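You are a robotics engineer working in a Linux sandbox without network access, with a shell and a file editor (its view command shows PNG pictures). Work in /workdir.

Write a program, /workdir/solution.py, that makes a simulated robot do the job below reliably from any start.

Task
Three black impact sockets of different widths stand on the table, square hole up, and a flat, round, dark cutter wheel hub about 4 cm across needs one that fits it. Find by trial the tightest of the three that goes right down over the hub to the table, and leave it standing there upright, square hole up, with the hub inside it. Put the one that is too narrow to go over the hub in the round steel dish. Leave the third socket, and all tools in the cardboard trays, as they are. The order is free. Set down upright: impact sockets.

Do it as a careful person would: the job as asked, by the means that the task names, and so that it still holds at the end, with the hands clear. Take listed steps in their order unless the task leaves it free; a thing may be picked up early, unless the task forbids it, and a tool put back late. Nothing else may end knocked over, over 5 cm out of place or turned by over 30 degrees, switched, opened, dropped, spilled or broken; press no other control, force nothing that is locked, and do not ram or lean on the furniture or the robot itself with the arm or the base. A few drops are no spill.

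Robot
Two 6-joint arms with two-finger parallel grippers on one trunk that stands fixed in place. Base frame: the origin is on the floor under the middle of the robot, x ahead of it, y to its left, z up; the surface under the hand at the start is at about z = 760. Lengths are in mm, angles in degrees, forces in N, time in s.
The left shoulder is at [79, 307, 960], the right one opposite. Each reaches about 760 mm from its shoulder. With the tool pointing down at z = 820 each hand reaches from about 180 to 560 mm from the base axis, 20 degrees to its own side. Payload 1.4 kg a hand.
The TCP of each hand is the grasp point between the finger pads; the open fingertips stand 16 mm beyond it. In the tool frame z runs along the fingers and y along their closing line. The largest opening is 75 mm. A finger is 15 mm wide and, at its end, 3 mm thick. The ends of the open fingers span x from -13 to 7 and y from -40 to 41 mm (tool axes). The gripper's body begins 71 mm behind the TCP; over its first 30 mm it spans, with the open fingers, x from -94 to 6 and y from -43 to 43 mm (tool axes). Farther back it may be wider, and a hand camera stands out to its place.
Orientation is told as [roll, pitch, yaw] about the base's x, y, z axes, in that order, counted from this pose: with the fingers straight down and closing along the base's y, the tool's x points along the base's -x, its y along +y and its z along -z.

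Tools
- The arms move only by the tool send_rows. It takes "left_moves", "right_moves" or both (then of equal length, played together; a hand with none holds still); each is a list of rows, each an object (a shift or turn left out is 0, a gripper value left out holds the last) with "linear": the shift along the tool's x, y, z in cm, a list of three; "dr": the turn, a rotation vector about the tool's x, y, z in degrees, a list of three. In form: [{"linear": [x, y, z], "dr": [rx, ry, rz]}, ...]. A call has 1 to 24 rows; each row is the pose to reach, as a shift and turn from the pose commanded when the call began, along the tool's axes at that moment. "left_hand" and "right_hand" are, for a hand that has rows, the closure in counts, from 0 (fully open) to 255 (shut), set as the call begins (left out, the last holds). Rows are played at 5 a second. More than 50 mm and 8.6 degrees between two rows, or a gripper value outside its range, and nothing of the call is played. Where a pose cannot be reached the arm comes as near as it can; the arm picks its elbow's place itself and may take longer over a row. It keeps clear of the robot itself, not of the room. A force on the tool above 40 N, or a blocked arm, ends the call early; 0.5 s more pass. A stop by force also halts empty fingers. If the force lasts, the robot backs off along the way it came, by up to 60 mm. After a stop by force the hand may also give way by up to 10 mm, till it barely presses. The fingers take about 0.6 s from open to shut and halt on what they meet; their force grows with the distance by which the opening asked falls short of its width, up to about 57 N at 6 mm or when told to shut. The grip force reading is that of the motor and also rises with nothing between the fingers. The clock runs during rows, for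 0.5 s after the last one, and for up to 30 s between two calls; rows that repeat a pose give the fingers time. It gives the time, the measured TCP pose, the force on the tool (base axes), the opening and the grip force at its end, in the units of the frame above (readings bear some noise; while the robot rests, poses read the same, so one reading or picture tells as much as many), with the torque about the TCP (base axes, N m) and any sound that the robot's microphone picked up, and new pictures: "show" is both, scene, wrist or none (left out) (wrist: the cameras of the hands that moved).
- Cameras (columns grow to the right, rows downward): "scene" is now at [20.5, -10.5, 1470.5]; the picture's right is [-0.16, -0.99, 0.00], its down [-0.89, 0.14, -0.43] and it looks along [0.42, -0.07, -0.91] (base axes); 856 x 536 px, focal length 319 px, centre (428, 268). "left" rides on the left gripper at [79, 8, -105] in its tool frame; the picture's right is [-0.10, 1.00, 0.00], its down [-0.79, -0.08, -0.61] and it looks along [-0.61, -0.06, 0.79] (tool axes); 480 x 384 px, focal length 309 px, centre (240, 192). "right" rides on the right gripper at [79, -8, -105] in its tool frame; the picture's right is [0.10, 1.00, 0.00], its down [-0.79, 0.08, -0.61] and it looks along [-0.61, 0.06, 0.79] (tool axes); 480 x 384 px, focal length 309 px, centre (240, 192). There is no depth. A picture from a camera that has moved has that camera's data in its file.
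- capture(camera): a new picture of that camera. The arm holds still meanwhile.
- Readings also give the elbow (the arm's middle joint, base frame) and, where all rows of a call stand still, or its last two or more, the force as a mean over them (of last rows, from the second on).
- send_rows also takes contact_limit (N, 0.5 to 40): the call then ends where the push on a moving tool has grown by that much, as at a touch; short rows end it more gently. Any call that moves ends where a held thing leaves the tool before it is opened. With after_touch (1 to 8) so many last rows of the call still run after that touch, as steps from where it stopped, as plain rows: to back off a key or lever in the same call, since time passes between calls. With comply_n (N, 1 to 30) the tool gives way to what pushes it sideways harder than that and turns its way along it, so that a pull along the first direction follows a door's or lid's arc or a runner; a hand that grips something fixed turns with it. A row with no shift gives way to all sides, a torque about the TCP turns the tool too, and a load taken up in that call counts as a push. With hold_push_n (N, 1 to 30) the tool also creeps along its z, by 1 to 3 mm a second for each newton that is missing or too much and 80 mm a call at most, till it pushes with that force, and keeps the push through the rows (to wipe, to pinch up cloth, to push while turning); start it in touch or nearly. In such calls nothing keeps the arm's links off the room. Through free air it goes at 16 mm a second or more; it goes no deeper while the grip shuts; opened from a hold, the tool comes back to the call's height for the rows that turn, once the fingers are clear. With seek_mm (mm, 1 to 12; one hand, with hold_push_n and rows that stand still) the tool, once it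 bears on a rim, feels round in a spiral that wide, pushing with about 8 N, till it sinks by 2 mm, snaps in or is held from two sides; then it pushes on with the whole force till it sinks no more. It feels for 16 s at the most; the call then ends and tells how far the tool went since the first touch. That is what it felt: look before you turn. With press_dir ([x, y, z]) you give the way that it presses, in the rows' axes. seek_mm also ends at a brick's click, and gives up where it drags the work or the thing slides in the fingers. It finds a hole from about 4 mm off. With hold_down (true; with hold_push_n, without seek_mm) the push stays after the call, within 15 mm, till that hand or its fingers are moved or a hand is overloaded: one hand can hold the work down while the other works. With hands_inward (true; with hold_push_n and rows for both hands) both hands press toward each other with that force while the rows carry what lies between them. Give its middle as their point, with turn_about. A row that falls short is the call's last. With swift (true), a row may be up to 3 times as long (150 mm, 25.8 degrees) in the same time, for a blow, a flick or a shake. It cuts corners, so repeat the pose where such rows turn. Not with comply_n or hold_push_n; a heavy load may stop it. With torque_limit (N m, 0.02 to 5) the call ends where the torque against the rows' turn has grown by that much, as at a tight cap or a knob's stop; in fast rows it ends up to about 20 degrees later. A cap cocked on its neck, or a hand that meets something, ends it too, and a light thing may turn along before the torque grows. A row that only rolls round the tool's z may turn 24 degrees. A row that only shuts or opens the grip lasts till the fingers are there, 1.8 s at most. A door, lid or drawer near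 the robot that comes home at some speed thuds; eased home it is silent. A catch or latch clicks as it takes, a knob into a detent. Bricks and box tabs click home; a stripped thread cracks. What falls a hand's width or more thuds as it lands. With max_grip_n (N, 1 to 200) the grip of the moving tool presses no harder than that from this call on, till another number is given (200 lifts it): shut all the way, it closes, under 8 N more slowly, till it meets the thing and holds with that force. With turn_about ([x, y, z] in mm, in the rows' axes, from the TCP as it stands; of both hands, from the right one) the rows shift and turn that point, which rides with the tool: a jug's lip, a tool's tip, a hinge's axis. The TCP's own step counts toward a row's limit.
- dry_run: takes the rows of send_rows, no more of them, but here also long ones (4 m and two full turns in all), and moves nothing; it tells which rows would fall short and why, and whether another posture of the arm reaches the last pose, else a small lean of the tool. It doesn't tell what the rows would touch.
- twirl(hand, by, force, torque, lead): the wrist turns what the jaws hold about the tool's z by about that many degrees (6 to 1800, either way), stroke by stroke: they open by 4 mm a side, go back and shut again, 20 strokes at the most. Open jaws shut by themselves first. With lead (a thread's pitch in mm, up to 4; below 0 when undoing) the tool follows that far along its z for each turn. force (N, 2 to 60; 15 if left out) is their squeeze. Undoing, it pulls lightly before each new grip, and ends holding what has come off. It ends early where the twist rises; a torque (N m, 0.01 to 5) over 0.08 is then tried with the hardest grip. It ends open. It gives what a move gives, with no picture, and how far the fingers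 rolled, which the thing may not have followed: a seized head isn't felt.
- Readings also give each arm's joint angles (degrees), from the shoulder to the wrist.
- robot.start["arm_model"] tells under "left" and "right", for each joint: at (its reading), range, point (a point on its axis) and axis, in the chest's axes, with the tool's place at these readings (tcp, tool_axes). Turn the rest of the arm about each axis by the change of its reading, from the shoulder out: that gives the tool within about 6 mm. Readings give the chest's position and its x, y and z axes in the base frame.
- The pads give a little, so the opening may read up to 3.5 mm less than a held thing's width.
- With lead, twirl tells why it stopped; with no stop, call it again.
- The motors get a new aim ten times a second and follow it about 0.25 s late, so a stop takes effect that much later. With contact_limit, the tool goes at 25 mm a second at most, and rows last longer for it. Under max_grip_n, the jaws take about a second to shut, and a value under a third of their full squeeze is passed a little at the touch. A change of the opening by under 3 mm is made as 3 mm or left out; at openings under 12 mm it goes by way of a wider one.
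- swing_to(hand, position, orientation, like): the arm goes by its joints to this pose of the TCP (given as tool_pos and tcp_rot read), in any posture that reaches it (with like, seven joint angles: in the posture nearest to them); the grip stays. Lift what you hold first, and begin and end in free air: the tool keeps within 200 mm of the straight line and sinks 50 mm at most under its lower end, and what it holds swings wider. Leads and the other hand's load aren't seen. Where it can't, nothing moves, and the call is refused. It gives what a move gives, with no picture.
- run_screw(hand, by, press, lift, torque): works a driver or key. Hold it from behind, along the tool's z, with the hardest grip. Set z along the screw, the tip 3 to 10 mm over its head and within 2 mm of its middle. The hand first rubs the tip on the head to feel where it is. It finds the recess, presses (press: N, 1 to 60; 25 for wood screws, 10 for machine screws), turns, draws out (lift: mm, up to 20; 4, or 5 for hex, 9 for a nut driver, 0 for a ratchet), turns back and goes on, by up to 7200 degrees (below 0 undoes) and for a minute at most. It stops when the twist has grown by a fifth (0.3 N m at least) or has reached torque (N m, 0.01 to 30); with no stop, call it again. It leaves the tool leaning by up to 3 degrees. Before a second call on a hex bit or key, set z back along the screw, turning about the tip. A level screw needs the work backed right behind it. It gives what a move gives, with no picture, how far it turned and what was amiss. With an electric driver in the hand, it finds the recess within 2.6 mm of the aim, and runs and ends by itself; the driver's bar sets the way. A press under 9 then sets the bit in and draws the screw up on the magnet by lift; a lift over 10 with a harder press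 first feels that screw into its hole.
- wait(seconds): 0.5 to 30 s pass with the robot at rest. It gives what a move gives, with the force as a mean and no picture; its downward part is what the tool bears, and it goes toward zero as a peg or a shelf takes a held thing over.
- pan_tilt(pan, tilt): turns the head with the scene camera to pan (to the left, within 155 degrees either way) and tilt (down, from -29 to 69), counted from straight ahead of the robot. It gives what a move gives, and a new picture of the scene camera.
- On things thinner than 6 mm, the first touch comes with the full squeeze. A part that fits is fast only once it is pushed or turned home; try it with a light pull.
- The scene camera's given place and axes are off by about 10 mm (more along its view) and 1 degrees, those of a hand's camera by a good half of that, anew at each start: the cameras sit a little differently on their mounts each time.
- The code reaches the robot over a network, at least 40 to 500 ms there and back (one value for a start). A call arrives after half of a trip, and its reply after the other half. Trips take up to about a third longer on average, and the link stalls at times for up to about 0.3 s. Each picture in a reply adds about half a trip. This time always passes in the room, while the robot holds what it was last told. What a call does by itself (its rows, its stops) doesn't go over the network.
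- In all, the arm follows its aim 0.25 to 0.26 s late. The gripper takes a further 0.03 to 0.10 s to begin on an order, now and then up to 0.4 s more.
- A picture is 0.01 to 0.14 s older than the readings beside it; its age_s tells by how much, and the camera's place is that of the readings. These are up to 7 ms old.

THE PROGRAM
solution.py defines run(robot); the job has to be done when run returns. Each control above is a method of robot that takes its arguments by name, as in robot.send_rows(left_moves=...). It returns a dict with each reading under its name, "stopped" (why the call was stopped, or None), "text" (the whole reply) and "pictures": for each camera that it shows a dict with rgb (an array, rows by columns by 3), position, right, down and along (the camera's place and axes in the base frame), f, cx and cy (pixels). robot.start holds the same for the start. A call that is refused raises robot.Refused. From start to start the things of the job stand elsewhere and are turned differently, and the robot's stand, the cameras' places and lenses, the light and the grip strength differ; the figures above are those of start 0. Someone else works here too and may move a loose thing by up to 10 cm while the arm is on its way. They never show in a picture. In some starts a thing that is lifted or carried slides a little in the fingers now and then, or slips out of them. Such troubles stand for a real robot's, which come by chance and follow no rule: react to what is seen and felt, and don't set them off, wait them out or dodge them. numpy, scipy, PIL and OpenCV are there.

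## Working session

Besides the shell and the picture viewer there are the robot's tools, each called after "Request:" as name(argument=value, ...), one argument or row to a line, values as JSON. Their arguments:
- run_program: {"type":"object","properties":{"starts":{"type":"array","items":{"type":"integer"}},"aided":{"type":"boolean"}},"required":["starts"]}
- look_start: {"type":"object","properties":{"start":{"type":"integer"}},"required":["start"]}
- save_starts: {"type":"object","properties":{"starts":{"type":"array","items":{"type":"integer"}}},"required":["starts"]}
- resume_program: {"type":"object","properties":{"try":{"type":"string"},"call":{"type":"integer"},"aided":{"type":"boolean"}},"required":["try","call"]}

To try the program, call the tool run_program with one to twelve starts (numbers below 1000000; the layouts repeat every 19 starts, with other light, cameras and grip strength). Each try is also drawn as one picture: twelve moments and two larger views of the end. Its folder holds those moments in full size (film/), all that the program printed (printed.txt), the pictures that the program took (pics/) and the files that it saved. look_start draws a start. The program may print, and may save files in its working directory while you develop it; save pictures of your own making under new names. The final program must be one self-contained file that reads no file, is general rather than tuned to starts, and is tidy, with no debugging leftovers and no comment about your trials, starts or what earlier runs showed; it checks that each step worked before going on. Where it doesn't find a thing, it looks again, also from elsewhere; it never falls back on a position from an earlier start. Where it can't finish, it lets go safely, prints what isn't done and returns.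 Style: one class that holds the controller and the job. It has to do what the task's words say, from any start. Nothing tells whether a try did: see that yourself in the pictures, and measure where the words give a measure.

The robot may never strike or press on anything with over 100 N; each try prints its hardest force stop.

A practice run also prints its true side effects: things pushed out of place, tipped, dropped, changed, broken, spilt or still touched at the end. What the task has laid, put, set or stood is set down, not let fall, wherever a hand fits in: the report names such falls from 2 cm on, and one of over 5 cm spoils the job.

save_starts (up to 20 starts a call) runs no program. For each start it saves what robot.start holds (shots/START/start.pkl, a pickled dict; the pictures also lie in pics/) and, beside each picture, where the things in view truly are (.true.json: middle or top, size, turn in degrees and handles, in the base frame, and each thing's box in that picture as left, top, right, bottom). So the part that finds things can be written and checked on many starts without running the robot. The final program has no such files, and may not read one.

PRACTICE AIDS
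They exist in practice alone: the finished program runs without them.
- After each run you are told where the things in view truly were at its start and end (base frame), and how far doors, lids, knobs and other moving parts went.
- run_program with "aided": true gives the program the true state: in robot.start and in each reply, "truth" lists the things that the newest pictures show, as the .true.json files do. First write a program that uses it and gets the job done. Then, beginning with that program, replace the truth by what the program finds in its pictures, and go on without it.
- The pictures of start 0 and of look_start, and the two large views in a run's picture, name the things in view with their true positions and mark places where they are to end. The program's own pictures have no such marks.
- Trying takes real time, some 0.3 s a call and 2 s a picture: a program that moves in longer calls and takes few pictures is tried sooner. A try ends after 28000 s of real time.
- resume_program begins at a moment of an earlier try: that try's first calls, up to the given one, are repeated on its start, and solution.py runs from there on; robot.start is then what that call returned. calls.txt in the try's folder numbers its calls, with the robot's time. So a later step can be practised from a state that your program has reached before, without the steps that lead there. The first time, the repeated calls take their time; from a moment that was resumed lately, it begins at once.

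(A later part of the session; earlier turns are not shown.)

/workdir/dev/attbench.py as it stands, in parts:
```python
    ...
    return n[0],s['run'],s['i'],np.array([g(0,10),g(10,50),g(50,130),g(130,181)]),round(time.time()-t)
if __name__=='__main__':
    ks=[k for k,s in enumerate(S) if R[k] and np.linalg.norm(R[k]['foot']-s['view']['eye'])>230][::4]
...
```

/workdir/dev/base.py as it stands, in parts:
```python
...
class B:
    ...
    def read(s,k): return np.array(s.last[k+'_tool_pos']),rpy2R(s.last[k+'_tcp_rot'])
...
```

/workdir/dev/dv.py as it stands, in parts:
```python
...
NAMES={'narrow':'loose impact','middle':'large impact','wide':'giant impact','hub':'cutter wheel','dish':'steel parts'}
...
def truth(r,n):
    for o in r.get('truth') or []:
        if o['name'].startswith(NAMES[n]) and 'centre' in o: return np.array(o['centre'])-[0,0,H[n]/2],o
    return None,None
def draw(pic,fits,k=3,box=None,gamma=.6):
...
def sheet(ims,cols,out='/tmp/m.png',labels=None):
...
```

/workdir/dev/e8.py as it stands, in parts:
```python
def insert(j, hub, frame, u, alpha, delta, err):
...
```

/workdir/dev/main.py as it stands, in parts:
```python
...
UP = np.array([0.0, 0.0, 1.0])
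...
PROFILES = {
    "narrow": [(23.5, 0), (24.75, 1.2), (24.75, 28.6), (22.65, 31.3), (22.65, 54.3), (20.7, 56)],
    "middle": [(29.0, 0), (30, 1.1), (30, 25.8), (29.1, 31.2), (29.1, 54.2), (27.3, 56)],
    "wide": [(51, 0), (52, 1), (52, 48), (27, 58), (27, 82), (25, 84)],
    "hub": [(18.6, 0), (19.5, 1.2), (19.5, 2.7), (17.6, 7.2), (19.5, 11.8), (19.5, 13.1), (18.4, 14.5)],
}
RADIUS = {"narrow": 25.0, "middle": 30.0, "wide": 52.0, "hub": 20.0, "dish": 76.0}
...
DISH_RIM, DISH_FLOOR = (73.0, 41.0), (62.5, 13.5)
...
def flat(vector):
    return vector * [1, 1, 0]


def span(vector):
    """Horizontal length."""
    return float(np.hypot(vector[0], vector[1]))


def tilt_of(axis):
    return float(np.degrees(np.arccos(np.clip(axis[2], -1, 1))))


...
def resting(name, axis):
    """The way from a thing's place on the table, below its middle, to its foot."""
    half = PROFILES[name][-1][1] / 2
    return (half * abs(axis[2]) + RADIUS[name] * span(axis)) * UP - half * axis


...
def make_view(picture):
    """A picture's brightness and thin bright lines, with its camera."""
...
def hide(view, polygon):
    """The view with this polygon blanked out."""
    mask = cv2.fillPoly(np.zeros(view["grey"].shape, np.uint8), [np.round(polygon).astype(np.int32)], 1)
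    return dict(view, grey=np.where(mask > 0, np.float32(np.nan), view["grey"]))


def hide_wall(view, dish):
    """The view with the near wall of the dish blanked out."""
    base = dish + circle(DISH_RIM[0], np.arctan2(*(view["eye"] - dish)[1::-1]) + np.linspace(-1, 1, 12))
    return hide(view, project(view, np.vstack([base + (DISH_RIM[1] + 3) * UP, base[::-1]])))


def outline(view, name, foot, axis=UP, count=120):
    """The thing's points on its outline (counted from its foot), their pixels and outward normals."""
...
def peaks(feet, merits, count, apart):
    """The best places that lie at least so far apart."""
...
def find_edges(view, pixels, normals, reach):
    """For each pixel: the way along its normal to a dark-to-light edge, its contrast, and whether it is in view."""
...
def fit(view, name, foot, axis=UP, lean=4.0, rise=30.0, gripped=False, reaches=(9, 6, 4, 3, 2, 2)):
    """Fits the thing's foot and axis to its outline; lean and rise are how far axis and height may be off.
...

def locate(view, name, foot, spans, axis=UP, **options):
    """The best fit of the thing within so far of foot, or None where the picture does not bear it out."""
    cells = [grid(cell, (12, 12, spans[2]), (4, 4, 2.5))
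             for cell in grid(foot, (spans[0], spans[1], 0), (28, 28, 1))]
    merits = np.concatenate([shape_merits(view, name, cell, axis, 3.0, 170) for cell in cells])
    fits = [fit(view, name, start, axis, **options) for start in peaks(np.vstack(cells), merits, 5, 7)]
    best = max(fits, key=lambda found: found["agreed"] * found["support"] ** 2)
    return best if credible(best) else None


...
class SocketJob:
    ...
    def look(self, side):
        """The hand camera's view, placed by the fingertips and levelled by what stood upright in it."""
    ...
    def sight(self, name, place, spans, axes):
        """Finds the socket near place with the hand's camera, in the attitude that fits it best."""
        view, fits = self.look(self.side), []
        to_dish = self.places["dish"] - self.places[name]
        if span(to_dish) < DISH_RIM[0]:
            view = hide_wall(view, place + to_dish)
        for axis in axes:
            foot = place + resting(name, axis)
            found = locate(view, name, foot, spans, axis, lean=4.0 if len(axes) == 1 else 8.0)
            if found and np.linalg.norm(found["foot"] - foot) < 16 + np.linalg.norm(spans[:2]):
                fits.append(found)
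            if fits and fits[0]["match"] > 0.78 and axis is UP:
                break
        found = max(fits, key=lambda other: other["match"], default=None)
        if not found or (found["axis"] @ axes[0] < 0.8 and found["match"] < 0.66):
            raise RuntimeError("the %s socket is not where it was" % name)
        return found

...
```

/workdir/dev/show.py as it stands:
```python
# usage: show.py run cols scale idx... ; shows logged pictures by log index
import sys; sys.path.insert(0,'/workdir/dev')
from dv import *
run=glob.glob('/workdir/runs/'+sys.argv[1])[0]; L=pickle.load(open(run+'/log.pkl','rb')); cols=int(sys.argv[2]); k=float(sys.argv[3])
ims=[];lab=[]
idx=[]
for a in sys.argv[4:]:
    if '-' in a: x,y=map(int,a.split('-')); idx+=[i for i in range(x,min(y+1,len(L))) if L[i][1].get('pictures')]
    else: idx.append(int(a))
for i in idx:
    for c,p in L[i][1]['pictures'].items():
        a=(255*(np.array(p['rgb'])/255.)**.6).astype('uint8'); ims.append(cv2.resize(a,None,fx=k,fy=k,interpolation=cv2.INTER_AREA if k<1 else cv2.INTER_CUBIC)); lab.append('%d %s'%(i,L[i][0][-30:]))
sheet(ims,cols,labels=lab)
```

View /tmp/m.png

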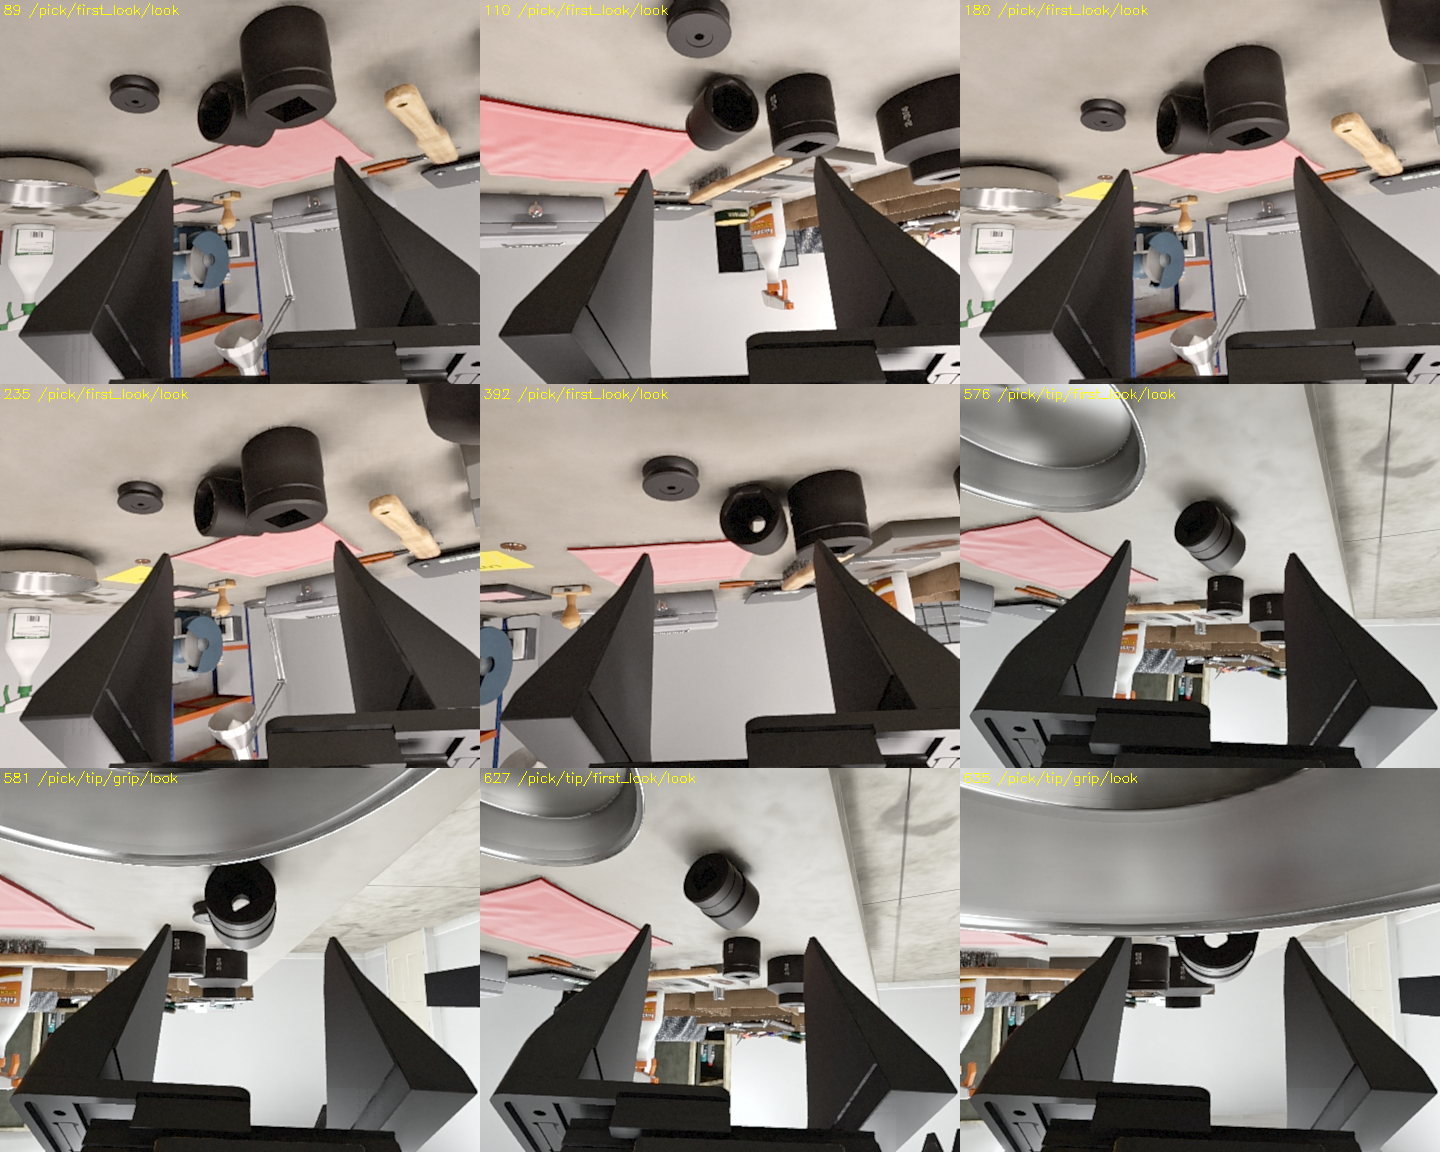

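```bash
cd /workdir; cat > dev/falls.py <<'E'
import sys; sys.path.insert(0,'/workdir/dev')
from dv import *
for run in sorted(glob.glob('runs/'+sys.argv[1])):
    try: L=pickle.load(open(run+'/log.pkl','rb'))
    except Exception: continue
    T={}; falls=[]; slips=0; down=set()
    notes=open(run+'/notes.txt').read()
    for i,(t,r) in enumerate(L):
        for n in NAMES:
            p,o=truth(r,n)
            if p is not None:
                T[n]=(p,o.get('tilt',0))
                if n in('narrow','middle') and r.get('call')=='pan_tilt':
                    if T[n][1]>10 and n not in down: down.add(n); falls.append((i,n,p.round().tolist(),T[n][1]))
                    if T[n][1]<=10: down.discard(n)
    if len(T)<5: continue
    ok=np.linalg.norm((T['narrow'][0]-T['dish'][0])[:2])<45 and T['narrow'][1]<5 and np.linalg.norm(T['middle'][0]-T['hub'][0])<10 and T['middle'][1]<5
    print(run[5:],'OK ' if ok else 'BAD',len(L),'hub',T['hub'][0][:2],'slips',notes.count('left the fingers'),'exc',notes.count('EXC'),falls)
E
python dev/falls.py '02[4-9]*'; python dev/falls.py '03*'
```

```text
024_start48 BAD 77 hub [500. -50.] slips 0 exc 1 []
025_start48 OK  345 hub [501. -50.] slips 0 exc 0 [(89, 'narrow', [490.0, -162.0, 757.0], 94)]
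026_start14 OK  435 hub [503.  -1.] slips 2 exc 4 []
026_start46 BAD 411 hub [650. -50.] slips 0 exc 18 []
026_start49 OK  190 hub [510. -42.] slips 0 exc 0 []
027_start46 BAD 790 hub [651. -50.] slips 0 exc 18 []
028_start46 BAD 85 hub [650. -50.] slips 0 exc 0 []
029_start46 BAD 51 hub [650. -50.] slips 0 exc 0 []
030_start46 OK  352 hub [658. -47.] slips 1 exc 1 []
031_start14 OK  523 hub [502.  -9.] slips 3 exc 3 [(4, 'narrow', [617.0, 34.0, 760.0], 180)]
032_start46 OK  241 hub [671. -78.] slips 0 exc 2 [(4, 'middle', [656.0, -57.0, 768.0], 20)]
033_start49 OK  142 hub [529. -60.] slips 0 exc 0 [(4, 'middle', [488.0, -24.0, 766.0], 14)]
034_start13 OK  439 hub [512. 103.] slips 1 exc 2 [(89, 'middle', [463.0, 221.0, 761.0], 90)]
034_start7 BAD 255 hub [500. -50.] slips 0 exc 7 [(83, 'narrow', [499.0, -307.0, 771.0], 94)]
035_start7 OK  292 hub [510. -46.] slips 0 exc 1 [(4, 'narrow', [499.0, -307.0, 771.0], 94)]
036_start4 OK  273 hub [474.  69.] slips 0 exc 1 []
036_start8 BAD 382 hub [660. -47.] slips 2 exc 4 []
037_start15 OK  195 hub [610.  53.] slips 0 exc 0 []
037_start2 OK  258 hub [659.  54.] slips 1 exc 1 []
037_start21 BAD 930 hub [660.  52.] slips 3 exc 16 [(217, 'narrow', [659.0, -54.0, 757.0], 94)]
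037_start3 OK  292 hub [511.  93.] slips 0 exc 2 []
037_start40 OK  308 hub [658.  52.] slips 2 exc 2 []
037_start6 BAD 653 hub [550. 150.] slips 2 exc 16 [(80, 'narrow', [619.0, 202.0, 757.0], 94)]
037_start8 OK  318 hub [660. -44.] slips 1 exc 1 []
037_start9 OK  196 hub [465. 144.] slips 0 exc 0 []
```

```bash
cd /workdir; python dev/falls.py '01[5-9]*'; python dev/falls.py '02[0-3]*'; python - <<'E'
import sys; sys.path.insert(0,'/workdir/dev')
from dv import *
L=pickle.load(open('runs/037_start6/log.pkl','rb'))
for i in range(58,72):
    t,r=L[i]; print(i,t[-40:],r.get('call'),r.get('left_tool_pos'),r.get('left_gripper_width'),truth(r,'narrow')[0],truth(r,'middle')[0])
E
python dev/show.py 037_start21 2 0.8 11 222
```

```text
015_start10 OK  148 hub [508. -47.] slips 0 exc 0 []
015_start12 OK  183 hub [509.   3.] slips 0 exc 1 []
015_start13 OK  191 hub [515.  93.] slips 0 exc 1 []
015_start14 OK  299 hub [508.   1.] slips 1 exc 5 []
015_start15 BAD 41 hub [600.  50.] slips 0 exc 14 []
015_start16 OK  146 hub [509.  54.] slips 0 exc 0 []
015_start17 OK  155 hub [508. -46.] slips 0 exc 0 []
015_start18 OK  176 hub [461.   3.] slips 0 exc 1 []
015_start21 BAD 74 hub [650.  50.] slips 1 exc 14 []
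015_start27 BAD 67 hub [650. -50.] slips 0 exc 14 []
015_start5 OK  148 hub [456.   2.] slips 0 exc 0 []
015_start8 BAD 98 hub [650. -50.] slips 0 exc 14 []
016_start27 BAD 115 hub [650. -50.] slips 0 exc 7 []
017_start15 OK  207 hub [603.  50.] slips 0 exc 1 []
017_start21 OK  279 hub [654.  50.] slips 1 exc 2 []
017_start27 OK  324 hub [663. -45.] slips 0 exc 1 []
017_start40 BAD 262 hub [650.  50.] slips 1 exc 13 [(54, 'narrow', [538.0, 65.0, 760.0], 180)]
017_start46 BAD 261 hub [650. -50.] slips 1 exc 14 [(56, 'narrow', [554.0, -196.0, 760.0], 180)]
017_start8 OK  364 hub [659. -45.] slips 2 exc 3 []
021_start10 BAD 48 hub [500. -50.] slips 0 exc 0 []
022_start10 BAD 377 hub [500. -50.] slips 0 exc 1 [(372, 'narrow', [655.0, -168.0, 757.0], 89)]
022_start11 BAD 283 hub [500. -50.] slips 0 exc 10 []
022_start16 BAD 446 hub [500.  50.] slips 0 exc 1 []
022_start3 BAD 423 hub [500. 100.] slips 0 exc 2 []
022_start7 BAD 414 hub [500. -50.] slips 0 exc 2 [(409, 'narrow', [583.0, 39.0, 756.0], 91)]
023_start10 OK  333 hub [506. -46.] slips 0 exc 3 []
023_start14 BAD 289 hub [500.   0.] slips 1 exc 14 [(57, 'narrow', [617.0, 34.0, 760.0], 180)]
023_start40 OK  300 hub [656.  53.] slips 0 exc 2 []
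023_start46 BAD 295 hub [671. -78.] slips 1 exc 12 [(220, 'middle', [656.0, -57.0, 768.0], 20)]
023_start47 OK  204 hub [465. 143.] slips 0 exc 1 []
023_start48 OK  175 hub [509. -47.] slips 0 exc 0 []
023_start49 BAD 261 hub [528. -59.] slips 2 exc 13 [(186, 'middle', [488.0, -24.0, 766.0], 14)]
023_start50 OK  209 hub [514.   1.] slips 0 exc 1 []
58 /pick/grip/move/swing swing_to [622.3, 140.8, 802.8] 44.1 [612. 146. 760.] [590. 270. 760.]
59 /pick/grip/move/swing swing_to [622.9, 141.2, 803.6] 44.1 [613. 146. 760.] [590. 270. 760.]
60 ry_on_hub/find_hub/carry/lift/move/swing swing_to [622.6, 141.8, 812.5] 44.1 [611. 144. 769.] [590. 270. 760.]
61 /try_on_hub/find_hub/carry/look wait [623.0, 141.7, 812.7] 44.1 [611. 144. 769.] [590. 270. 760.]
62 /try_on_hub/find_hub/carry/look capture None None [611. 144. 769.] [590. 270. 760.]
63 ry_on_hub/find_hub/carry/skim/move/swing swing_to [624.4, 141.3, 827.9] 44.1 [613. 144. 785.] [590. 270. 760.]
64 ry_on_hub/find_hub/carry/skim/move/swing swing_to [607.0, 157.2, 830.0] 44.1 [595. 159. 787.] [590. 270. 760.]
65 ry_on_hub/find_hub/carry/skim/move/swing swing_to [591.3, 174.0, 835.2] 44.1 [580. 175. 792.] [590. 270. 760.]
66 ry_on_hub/find_hub/carry/skim/move/swing swing_to [575.9, 190.1, 845.7] 44.1 [565. 191. 803.] [590. 270. 760.]
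67 ry_on_hub/find_hub/carry/skim/move/swing swing_to [563.0, 205.8, 847.9] 44.8 [551. 207. 771.] [590. 270. 760.]
68 ry_on_hub/find_hub/carry/skim/move/swing wait [578.3, 203.1, 874.7] 0.0 [619. 202. 757.] [590. 270. 760.]
69 ry_on_hub/find_hub/carry/skim/move/swing send_rows [578.5, 203.1, 875.0] 74.9 [619. 202. 757.] [590. 270. 760.]
70 /survey/park/move/swing swing_to [558.7, 209.3, 887.3] 74.9 [619. 202. 757.] [590. 270. 760.]
71 /survey/park/move/swing swing_to [541.9, 215.3, 901.1] 74.9 [619. 202. 757.] [590. 270. 760.]
```

View /tmp/m.png

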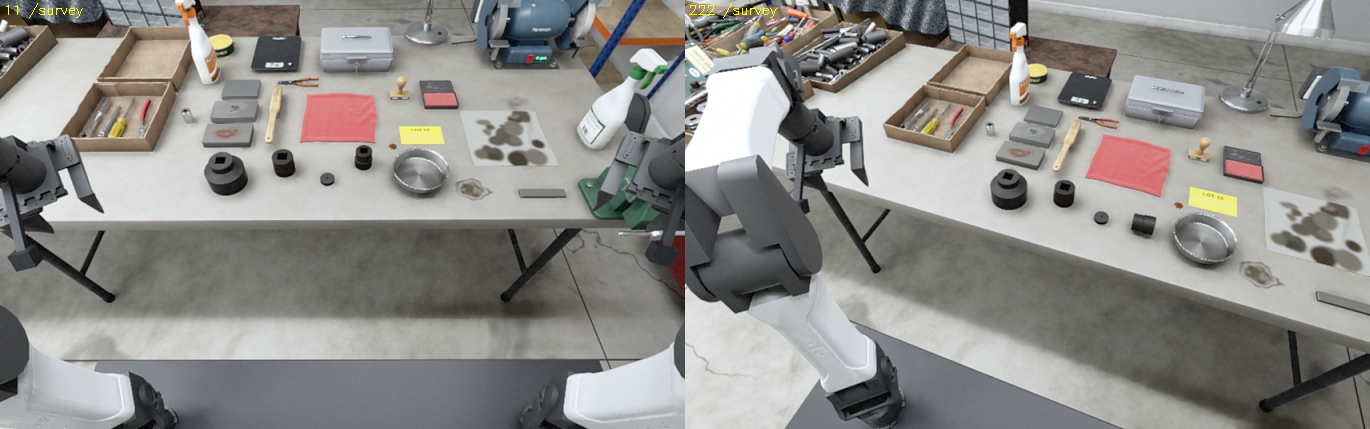

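```bash
cd /workdir; cp dev/main.py dev/main_v6.py; cat > dev/fallset.py <<'E'
# all hand-camera sightings of fallen sockets, and a share of upright first looks, with the scene's places
import sys; sys.path.insert(0,'/workdir/dev')
from dv import *; import re
out=[]
for run in sorted(glob.glob('/workdir/runs/0[2-9]*')):
    if run[-11:].lstrip('/') < '022': continue
    try: L=pickle.load(open(run+'/log.pkl','rb')); notes=open(run+'/notes.txt').read().split('\n')
    except Exception: continue
    T={}; surveys={}; got={}
    for l in notes:
        m=re.match(r'\s*(\d+)\s+\S+ survey (.*)',l)
        if m: surveys[int(m.group(1))]=eval(m.group(2),{'nan':np.nan})
        m=re.match(r'\s*(\d+)\s+\S+\s+(locate|first \w+|EXC \S+ RuntimeError\(.the) (narrow|middle)',l)
        if m: got[int(m.group(1))]=m.group(3)
    places=None; seen=[]
    for i,(t,r) in enumerate(L):
        for n in NAMES:
            p,o=truth(r,n)
            if p is not None: T[n]=(p,o.get('tilt',0),o)
        if i in surveys and len(T)==5: places={n:T[n][0]+surveys[i][n] for n in T}
        if 'view' not in r or r.get('held') or i not in got or 'pick' not in t or places is None: continue
        n=got[i]; first='first_look' in t
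        if T[n][1]<5 and not first: continue
        key=np.r_[r['view']['eye'],T[n][0]]
        if any(np.abs(key-k).max()<6 for k in seen): continue
        seen.append(key)
        p=list(r['pictures'].values())[0]; p=dict(p,rgb=cv2.imencode('.png',np.array(p['rgb']))[1])
        out.append(dict(run=run.split('/')[-1],i=i,name=n,first=first,pic=p,view=r['view'],places=dict(places),true=T[n][0],tilt=T[n][1],o=T[n][2]))
pickle.dump(out,open('/tmp/falls.pkl','wb')); print(len(out),sum(o['tilt']>5 for o in out),sum(o['tilt']>5 and o['first'] for o in out))
print([o['o'] for o in out if 80<o['tilt']<100][0])
E
python dev/fallset.py
```

```text
185 106 50
{'name': 'loose impact socket', 'centre': [490.0, -162.0, 785.0], 'size': [50.0, 50.0, 56.0], 'yaw': 50.0, 'tilt': 94, 'foot_top_z': [751.0, 819.0]}
```

```bash
cd /workdir; python - <<'E'
import re
s=open('dev/main.py').read()
s=s.replace('''def locate(view, name, foot, spans, axis=UP, **options):
    """The best fit of the thing within so far of foot, or None where the picture does not bear it out."""
''','''def hide_things(view, things, place):
    """The view without these (name, way from place) that stand in front of the camera."""
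    for name, way in things:
        if (place + way - view["eye"]) @ view["axes"][2] > RADIUS[name] + 30:
            view = hide(view, outline(view, name, place + way, count=40)[1])
    return view


def locate(view, name, foot, spans, axis=UP, beside=(), **options):
    """The best fit of the thing within so far of foot, or None where the picture does not bear it out.
    Its outline does not count where the dark things beside it lie before or behind it."""
''')
s=s.replace('''    fits = [fit(view, name, start, axis, **options) for start in peaks(np.vstack(cells), merits, 5, 7)]
''','''    fits = [fit(hide_things(view, beside, start - resting(name, axis)), name, start, axis, **options)
            for start in peaks(np.vstack(cells), merits, 5, 7)]
''')
s=s.replace('''        view, fits = self.look(self.side), []
        to_dish = self.places["dish"] - self.places[name]
        if span(to_dish) < DISH_RIM[0]:
            view = hide_wall(view, place + to_dish)
''','''        view, fits = self.look(self.side), []
        ways = {other: flat(where - self.places[name]) for other, where in self.places.items()}
        beside = [(other, ways[other]) for other in PROFILES if span(ways[other]) > RADIUS[name] + 12]
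        if span(ways["dish"]) < DISH_RIM[0]:
            view = hide_wall(view, place + self.places["dish"] - self.places[name])
''')
s=s.replace("found = locate(view, name, foot, spans, axis, lean=4.0 if len(axes) == 1 else 8.0)","found = locate(view, name, foot, spans, axis, beside, lean=4.0 if len(axes) == 1 else 8.0)")
open('dev/main.py','w').write(s)
E
cat > dev/fallbench.py <<'E'
import sys; sys.path.insert(0,'/workdir/dev')
from dv import *; import main as M, time
from multiprocessing import Pool
cv2.setNumThreads(1)
S=pickle.load(open('/tmp/falls.pkl','rb'))
def vw(s):
    p=dict(s['pic'],rgb=cv2.imdecode(s['pic']['rgb'],1)); return dict(M.make_view(p),**s['view']),p
def allfits(s,mask):
    v,p=vw(s); n=s['name']; P=s['places']; place=M.flat(s['true'])+P[n][2]*M.UP
    ways={o:M.flat(w-P[n]) for o,w in P.items()}
    beside=[(o,ways[o]) for o in M.PROFILES if M.span(ways[o])>M.RADIUS[n]+12] if mask else []
    if M.span(ways['dish'])<73: v=M.hide_wall(v,place+P['dish']-P[n])
    out=[]
    for ax in [M.UP]+M.FALLEN:
        foot=place+M.resting(n,ax); f=M.locate(v,n,foot,(30,30,40),ax,beside,lean=8.0)
        if f and np.linalg.norm(f['foot']-foot)<58: out.append(dict(f,d=f['foot']-M.resting(n,f['axis'])-place))
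    return out
def one(k):
    s=S[k]; t=time.time(); return k,[allfits(s,m) for m in (0,1)],time.time()-t
if __name__=='__main__':
    ks=[k for k,s in enumerate(S) if s['first'] and (s['tilt']>5 or k%3==0)]
    R=Pool(2).map(one,ks,1); pickle.dump(R,open('/tmp/fallres.pkl','wb'))
E
cat > dev/fallrep.py <<'E'
import sys; sys.path.insert(0,'/workdir/dev')
from fallbench import *
for k,res,t in pickle.load(open('/tmp/fallres.pkl','rb')):
    s=S[k]; line='%3d %s %3d %s %3d '%(k,s['run'],s['i'],s['name'][0],s['tilt'])
    for fits in res:
        fits=sorted(fits,key=lambda f:-f['match'])
        if not fits: line+='| %-42s'%'none'; continue
        b=fits[0]; o=[f for f in fits if f['axis']@b['axis']<.8]
        line+='| t%3d h%4d m%.2f s%.2f n%3d d%2d next %.2f '%(M.tilt_of(b['axis']),np.degrees(np.arctan2(b['axis'][1],b['axis'][0])),b['match'],b['support'],b['agreed'],np.linalg.norm(b['d']),o[0]['match'] if o else 0)
    print(line)
E
time python dev/fallbench.py; python dev/fallrep.py
```

```text
  6 025_start48  96 n  94 | t 94 h 134 m0.71 s0.78 n 94 d 5 next 0.43 | t 94 h 134 m0.71 s0.78 n 94 d 5 next 0.43 
  7 025_start48 113 n  94 | t 93 h 137 m0.80 s0.91 n109 d 6 next 0.59 | t 93 h 137 m0.80 s0.91 n109 d 6 next 0.59 
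 12 025_start48 180 n   0 | t  4 h -21 m0.93 s1.00 n 88 d 5 next 0.48 | t  4 h -20 m0.95 s1.00 n 75 d 5 next 0.49 
 15 026_start14  65 n   0 | t  2 h -69 m0.95 s1.00 n 88 d29 next 0.53 | t  2 h -69 m0.95 s1.00 n 88 d29 next 0.53 
 18 026_start14 297 n   0 | t  3 h 120 m0.95 s1.00 n 87 d21 next 0.54 | t  3 h 120 m0.95 s1.00 n 87 d21 next 0.54 
 21 026_start46  43 n   0 | t  2 h   1 m0.93 s0.99 n 86 d18 next 0.52 | t  2 h   1 m0.93 s0.99 n 86 d18 next 0.52 
 24 026_start49  19 n   0 | t  2 h  71 m0.87 s1.00 n 88 d18 next 0.51 | t  2 h  71 m0.87 s1.00 n 88 d18 next 0.51 
 27 027_start46  64 n   0 | t  1 h -50 m0.90 s0.99 n 86 d16 next 0.44 | t  1 h -50 m0.90 s0.99 n 86 d16 next 0.44 
 30 027_start46 536 n   0 | t  0 h 174 m0.91 s0.99 n 87 d26 next 0.53 | t  0 h 174 m0.91 s0.99 n 87 d26 next 0.53 
 33 027_start46 683 n   0 | t  0 h 142 m0.67 s0.87 n 74 d32 next 0.00 | t  0 h 142 m0.67 s0.87 n 74 d32 next 0.00 
 36 027_start46 769 n   0 | none                                      | none                                      
 39 030_start46 216 m   0 | t  1 h 130 m0.91 s1.00 n 83 d12 next 0.51 | t  1 h 130 m0.91 s1.00 n 83 d12 next 0.51 
 41 031_start14  13 n 180 | t173 h   4 m0.94 s1.00 n 85 d30 next 0.00 | t173 h   4 m0.94 s1.00 n 85 d30 next 0.00 
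 42 031_start14  34 n 180 | t179 h  90 m0.93 s0.99 n 85 d28 next 0.44 | t179 h  90 m0.93 s0.99 n 85 d28 next 0.44 
 47 031_start14  98 n  92 | t 81 h 103 m0.73 s0.79 n 95 d48 next 0.49 | t 81 h 103 m0.73 s0.79 n 95 d48 next 0.49 
 48 031_start14 117 n  92 | t 92 h 101 m0.76 s0.86 n103 d 5 next 0.66 | t 92 h 101 m0.76 s0.86 n103 d 5 next 0.66 
 54 031_start14 226 n   0 | t  4 h -70 m0.95 s1.00 n 88 d32 next 0.48 | t  4 h -70 m0.95 s1.00 n 88 d32 next 0.48 
 57 031_start14 433 m   0 | t  3 h -47 m0.86 s0.94 n 77 d36 next 0.57 | t  3 h -52 m0.95 s1.00 n 72 d36 next 0.65 
 58 032_start46  13 m  20 | t 23 h 114 m0.68 s0.73 n 61 d24 next 0.00 | t 23 h 114 m0.68 s0.73 n 61 d24 next 0.00 
 60 032_start46  36 m  20 | t 17 h 150 m0.49 s0.70 n 57 d26 next 0.42 | t 17 h 150 m0.49 s0.70 n 57 d26 next 0.42 
 66 033_start49  12 m  14 | t 14 h 129 m0.94 s1.00 n 80 d15 next 0.58 | t 15 h 130 m0.94 s1.00 n 80 d15 next 0.57 
 72 034_start13  98 n   0 | t  0 h -83 m0.91 s1.00 n 88 d 6 next 0.52 | t  0 h -83 m0.91 s1.00 n 88 d 6 next 0.52 
 73 034_start13 197 m  90 | t 89 h-133 m0.74 s0.87 n104 d13 next 0.55 | t 89 h-133 m0.74 s0.87 n104 d13 next 0.55 
 74 034_start13 212 m  90 | t 92 h-132 m0.75 s0.85 n102 d17 next 0.60 | t 92 h-132 m0.91 s1.00 n 90 d17 next 0.73 
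 77 034_start13 236 m  90 | t 92 h-133 m0.76 s0.91 n109 d13 next 0.53 | t 92 h-133 m0.76 s0.91 n109 d13 next 0.53 
 78 034_start13 250 m  90 | t 92 h-132 m0.81 s0.88 n106 d16 next 0.54 | t 92 h-132 m0.82 s0.88 n106 d16 next 0.54 
 84 034_start13 360 m   0 | t  0 h 132 m0.93 s1.00 n 83 d12 next 0.54 | t  0 h 132 m0.93 s1.00 n 83 d12 next 0.54 
 85 034_start7  90 n  94 | t 93 h 120 m0.72 s0.87 n 72 d10 next 0.58 | t 93 h 120 m0.72 s0.87 n 72 d10 next 0.58 
 86 034_start7 107 n  94 | t 92 h 121 m0.63 s0.76 n 61 d11 next 0.49 | t 92 h 121 m0.63 s0.76 n 61 d11 next 0.49 
 87 034_start7 123 n  94 | t 94 h 118 m0.60 s0.82 n 94 d12 next 0.43 | t 94 h 118 m0.60 s0.82 n 94 d12 next 0.43 
 88 034_start7 140 n  94 | t 92 h 121 m0.84 s0.98 n 86 d 8 next 0.52 | t 92 h 121 m0.84 s0.98 n 86 d 8 next 0.52 
 89 034_start7 153 n  94 | t 92 h 120 m0.71 s0.91 n 86 d 6 next 0.59 | t 92 h 120 m0.71 s0.91 n 86 d 6 next 0.59 
 90 034_start7 170 n  94 | t 92 h 122 m0.72 s0.79 n 62 d 9 next 0.59 | t 92 h 122 m0.72 s0.79 n 62 d 9 next 0.59 
 91 034_start7 183 n  94 | t 94 h 120 m0.78 s0.92 n 82 d10 next 0.54 | t 94 h 120 m0.78 s0.92 n 82 d10 next 0.54 
 92 034_start7 197 n  94 | t 91 h 119 m0.79 s0.95 n 92 d 6 next 0.58 | t 91 h 119 m0.79 s0.95 n 92 d 6 next 0.58 
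 97 034_start7 228 n  94 | t 93 h 121 m0.75 s0.90 n 79 d 8 next 0.56 | t 93 h 121 m0.75 s0.90 n 79 d 8 next 0.56 
 98 034_start7 242 n  94 | t 91 h 120 m0.67 s0.84 n 71 d 9 next 0.57 | t 91 h 120 m0.67 s0.84 n 71 d 9 next 0.57 
 99 035_start7  11 n  94 | t 20 h 179 m0.56 s0.72 n 21 d53 next 0.55 | t 20 h 179 m0.56 s0.72 n 21 d53 next 0.55 
100 035_start7  23 n  94 | t 90 h 120 m0.83 s0.97 n 75 d 6 next 0.56 | t 90 h 120 m0.83 s0.97 n 75 d 6 next 0.56 
105 035_start7 102 n   0 | t  1 h -82 m0.93 s1.00 n 87 d 8 next 0.47 | t  1 h-105 m0.94 s1.00 n 81 d 8 next 0.47 
108 036_start4  19 n   0 | t  0 h 168 m0.93 s1.00 n 88 d 7 next 0.57 | t  0 h 168 m0.93 s1.00 n 88 d 7 next 0.57 
111 036_start4 195 m   0 | t  1 h -65 m0.94 s1.00 n 83 d11 next 0.57 | t  1 h -65 m0.94 s1.00 n 83 d11 next 0.57 
114 036_start8 150 n   0 | t  2 h  53 m0.67 s0.89 n 78 d14 next 0.00 | t  2 h  53 m0.67 s0.89 n 78 d14 next 0.00 
117 036_start8 344 m   0 | t  1 h   2 m0.95 s1.00 n 83 d 5 next 0.59 | t  1 h   2 m0.95 s1.00 n 83 d 5 next 0.59 
120 037_start2  21 n   0 | t  1 h 165 m0.93 s1.00 n 87 d 6 next 0.51 | t  1 h 165 m0.93 s1.00 n 87 d 6 next 0.51 
123 037_start21  20 n   0 | t  0 h 134 m0.95 s1.00 n 88 d 6 next 0.54 | t  0 h 134 m0.95 s1.00 n 88 d 6 next 0.54 
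126 037_start21 232 n  94 | t 93 h  90 m0.72 s0.78 n 93 d 6 next 0.45 | t 93 h  90 m0.72 s0.78 n 93 d 6 next 0.45 
127 037_start21 250 n  94 | t 93 h  90 m0.62 s0.70 n 84 d 7 next 0.49 | t 93 h  89 m0.64 s0.72 n 73 d 7 next 0.53 
128 037_start21 281 n  94 | t 93 h  90 m0.72 s0.78 n 93 d 7 next 0.46 | t 93 h  90 m0.72 s0.78 n 93 d 7 next 0.46 
129 037_start21 322 n  94 | t 92 h  90 m0.72 s0.78 n 93 d 7 next 0.43 | t 92 h  90 m0.72 s0.78 n 93 d 7 next 0.43 
130 037_start21 482 n  94 | t 92 h  90 m0.72 s0.79 n 95 d 7 next 0.46 | t 92 h  90 m0.72 s0.79 n 95 d 7 next 0.46 
132 037_start21 567 m   0 | t  0 h-112 m0.94 s1.00 n 82 d 7 next 0.57 | t  0 h-112 m0.94 s1.00 n 82 d 7 next 0.57 
134 037_start21 718 n  94 | t 93 h  90 m0.72 s0.78 n 94 d 6 next 0.00 | t 93 h  90 m0.72 s0.78 n 94 d 6 next 0.00 
135 037_start3  19 n   0 | t  3 h 128 m0.94 s1.00 n 87 d16 next 0.47 | t  3 h 128 m0.94 s1.00 n 87 d16 next 0.47 
138 037_start3 222 m   0 | t  0 h  38 m0.96 s1.00 n 83 d13 next 0.56 | t  0 h  38 m0.96 s1.00 n 83 d13 next 0.56 
141 037_start40 180 m   0 | t  0 h-119 m0.95 s1.00 n 82 d 8 next 0.58 | t  0 h-119 m0.95 s1.00 n 82 d 8 next 0.58 
144 037_start6  41 n   0 | t  1 h -45 m0.93 s1.00 n 88 d12 next 0.53 | t  1 h -52 m0.93 s1.00 n 81 d12 next 0.51 
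145 037_start6  89 n  94 | t 95 h  -1 m0.57 s0.64 n 77 d11 next 0.00 | t 96 h  -1 m0.86 s0.97 n 76 d11 next 0.59 
146 037_start6 110 n  94 | t 95 h   1 m0.71 s0.78 n 93 d13 next 0.55 | t 95 h   1 m0.71 s0.78 n 93 d13 next 0.55 
147 037_start6 126 n  94 | t 92 h   1 m0.77 s0.87 n104 d14 next 0.61 | t 92 h   1 m0.78 s0.86 n103 d14 next 0.61 
152 037_start6 180 n  94 | t171 h -30 m0.48 s0.67 n 56 d51 next 0.48 | t 95 h  16 m0.73 s0.81 n 61 d11 next 0.45 
153 037_start6 201 n  94 | t 94 h  18 m0.53 s0.65 n 78 d13 next 0.42 | t 94 h  12 m0.64 s0.84 n 73 d12 next 0.57 
154 037_start6 219 n  94 | none                                      | t 96 h  15 m0.66 s0.77 n 65 d12 next 0.53 
156 037_start6 265 n  94 | t 91 h  11 m0.48 s0.68 n 81 d16 next 0.00 | t  2 h  57 m0.58 s0.69 n 42 d51 next 0.53 
157 037_start6 287 n  94 | t 68 h-149 m0.50 s0.69 n 83 d23 next 0.48 | t172 h-160 m0.61 s0.74 n 43 d42 next 0.60 
158 037_start6 303 n  94 | t 96 h  15 m0.57 s0.68 n 82 d12 next 0.00 | t 95 h  17 m0.67 s0.81 n 67 d11 next 0.50 
159 037_start6 320 n  94 | none                                      | t 95 h  17 m0.73 s0.82 n 61 d10 next 0.51 
160 037_start6 368 n  94 | none                                      | t 95 h  17 m0.80 s0.92 n 59 d10 next 0.62 
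161 037_start6 392 n  94 | t 95 h  16 m0.73 s0.80 n 96 d14 next 0.60 | t  2 h -45 m0.66 s0.82 n 47 d60 next 0.56 
162 037_start6 406 n  94 | t 93 h  16 m0.72 s0.80 n 96 d11 next 0.55 | t  2 h -66 m0.63 s0.78 n 45 d62 next 0.60 
167 037_start6 476 n 180 | t179 h-112 m0.93 s1.00 n 85 d13 next 0.49 | t179 h-112 m0.93 s1.00 n 85 d13 next 0.49 
168 037_start6 491 n 180 | t179 h -60 m0.93 s1.00 n 85 d14 next 0.49 | t179 h -60 m0.93 s1.00 n 85 d14 next 0.49 
173 037_start6 554 n  94 | t 92 h -88 m0.74 s0.82 n 98 d14 next 0.47 | t 92 h -88 m0.74 s0.82 n 98 d14 next 0.47 
174 037_start6 576 n  94 | t 95 h -86 m0.71 s0.80 n 96 d21 next 0.59 | t 95 h -86 m0.77 s0.86 n 88 d21 next 0.55 
176 037_start6 605 n  94 | t 92 h -89 m0.72 s0.82 n 98 d15 next 0.55 | t 92 h -89 m0.72 s0.82 n 98 d15 next 0.55 
177 037_start6 627 n  94 | t 94 h -84 m0.73 s0.83 n100 d16 next 0.54 | t 93 h -85 m0.76 s0.87 n 95 d16 next 0.51 
180 037_start8  66 n   0 | t  2 h 149 m0.96 s1.00 n 88 d10 next 0.53 | t  2 h 149 m0.96 s1.00 n 88 d10 next 0.53 
183 037_start9  20 n   0 | t  4 h 120 m0.95 s1.00 n 87 d13 next 0.52 | t  4 h 120 m0.95 s1.00 n 87 d13 next 0.52 
real	5m18.441s
user	9m49.614s
sys	0m38.055s
```

```bash
cd /workdir; cat > dev/fallshow.py <<'E'
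import sys; sys.path.insert(0,'/workdir/dev')
from fallbench import *
R={k:res for k,res,t in pickle.load(open('/tmp/fallres.pkl','rb'))}
ims=[];lab=[]
for a in sys.argv[1:]:
    k,m=map(int,a.split(':')); s=S[k]; v,p=vw(s); n=s['name']; P=s['places']
    fits=[f for f in R[k][m] if abs(M.tilt_of(f['axis'])-s['tilt'])<15] or R[k][0]
    f=max(fits,key=lambda f:f['match'])
    ways={o:M.flat(w-P[n]) for o,w in P.items()}
    beside=[(o,ways[o]) for o in M.PROFILES if M.span(ways[o])>M.RADIUS[n]+12] if m else []
    v2=M.hide_things(v,beside,f['foot']-M.resting(n,f['axis']))
    pts,px,nm=M.outline(v,n,f['foot'],f['axis']); sh,c,seen=M.find_edges(v2,px,nm,2)
    p=dict(p,rgb=np.where(np.isnan(v2['grey'])[...,None],p['rgb']//2+np.array([0,0,40],'uint8'),p['rgb']))
    f=dict(f,dbg=(0,px,nm,sh,0,(abs(sh)<.9)&(c>.15)&seen,seen,0)); ims.append(draw(p,[f],k=3)); lab.append(a)
sheet(ims,4,labels=lab)
E
python dev/fallshow.py 161:1 162:1 156:1 157:1 126:1 127:1 173:1 146:1 6:1 73:1 47:1 48:1
```

```text
(no output)
```

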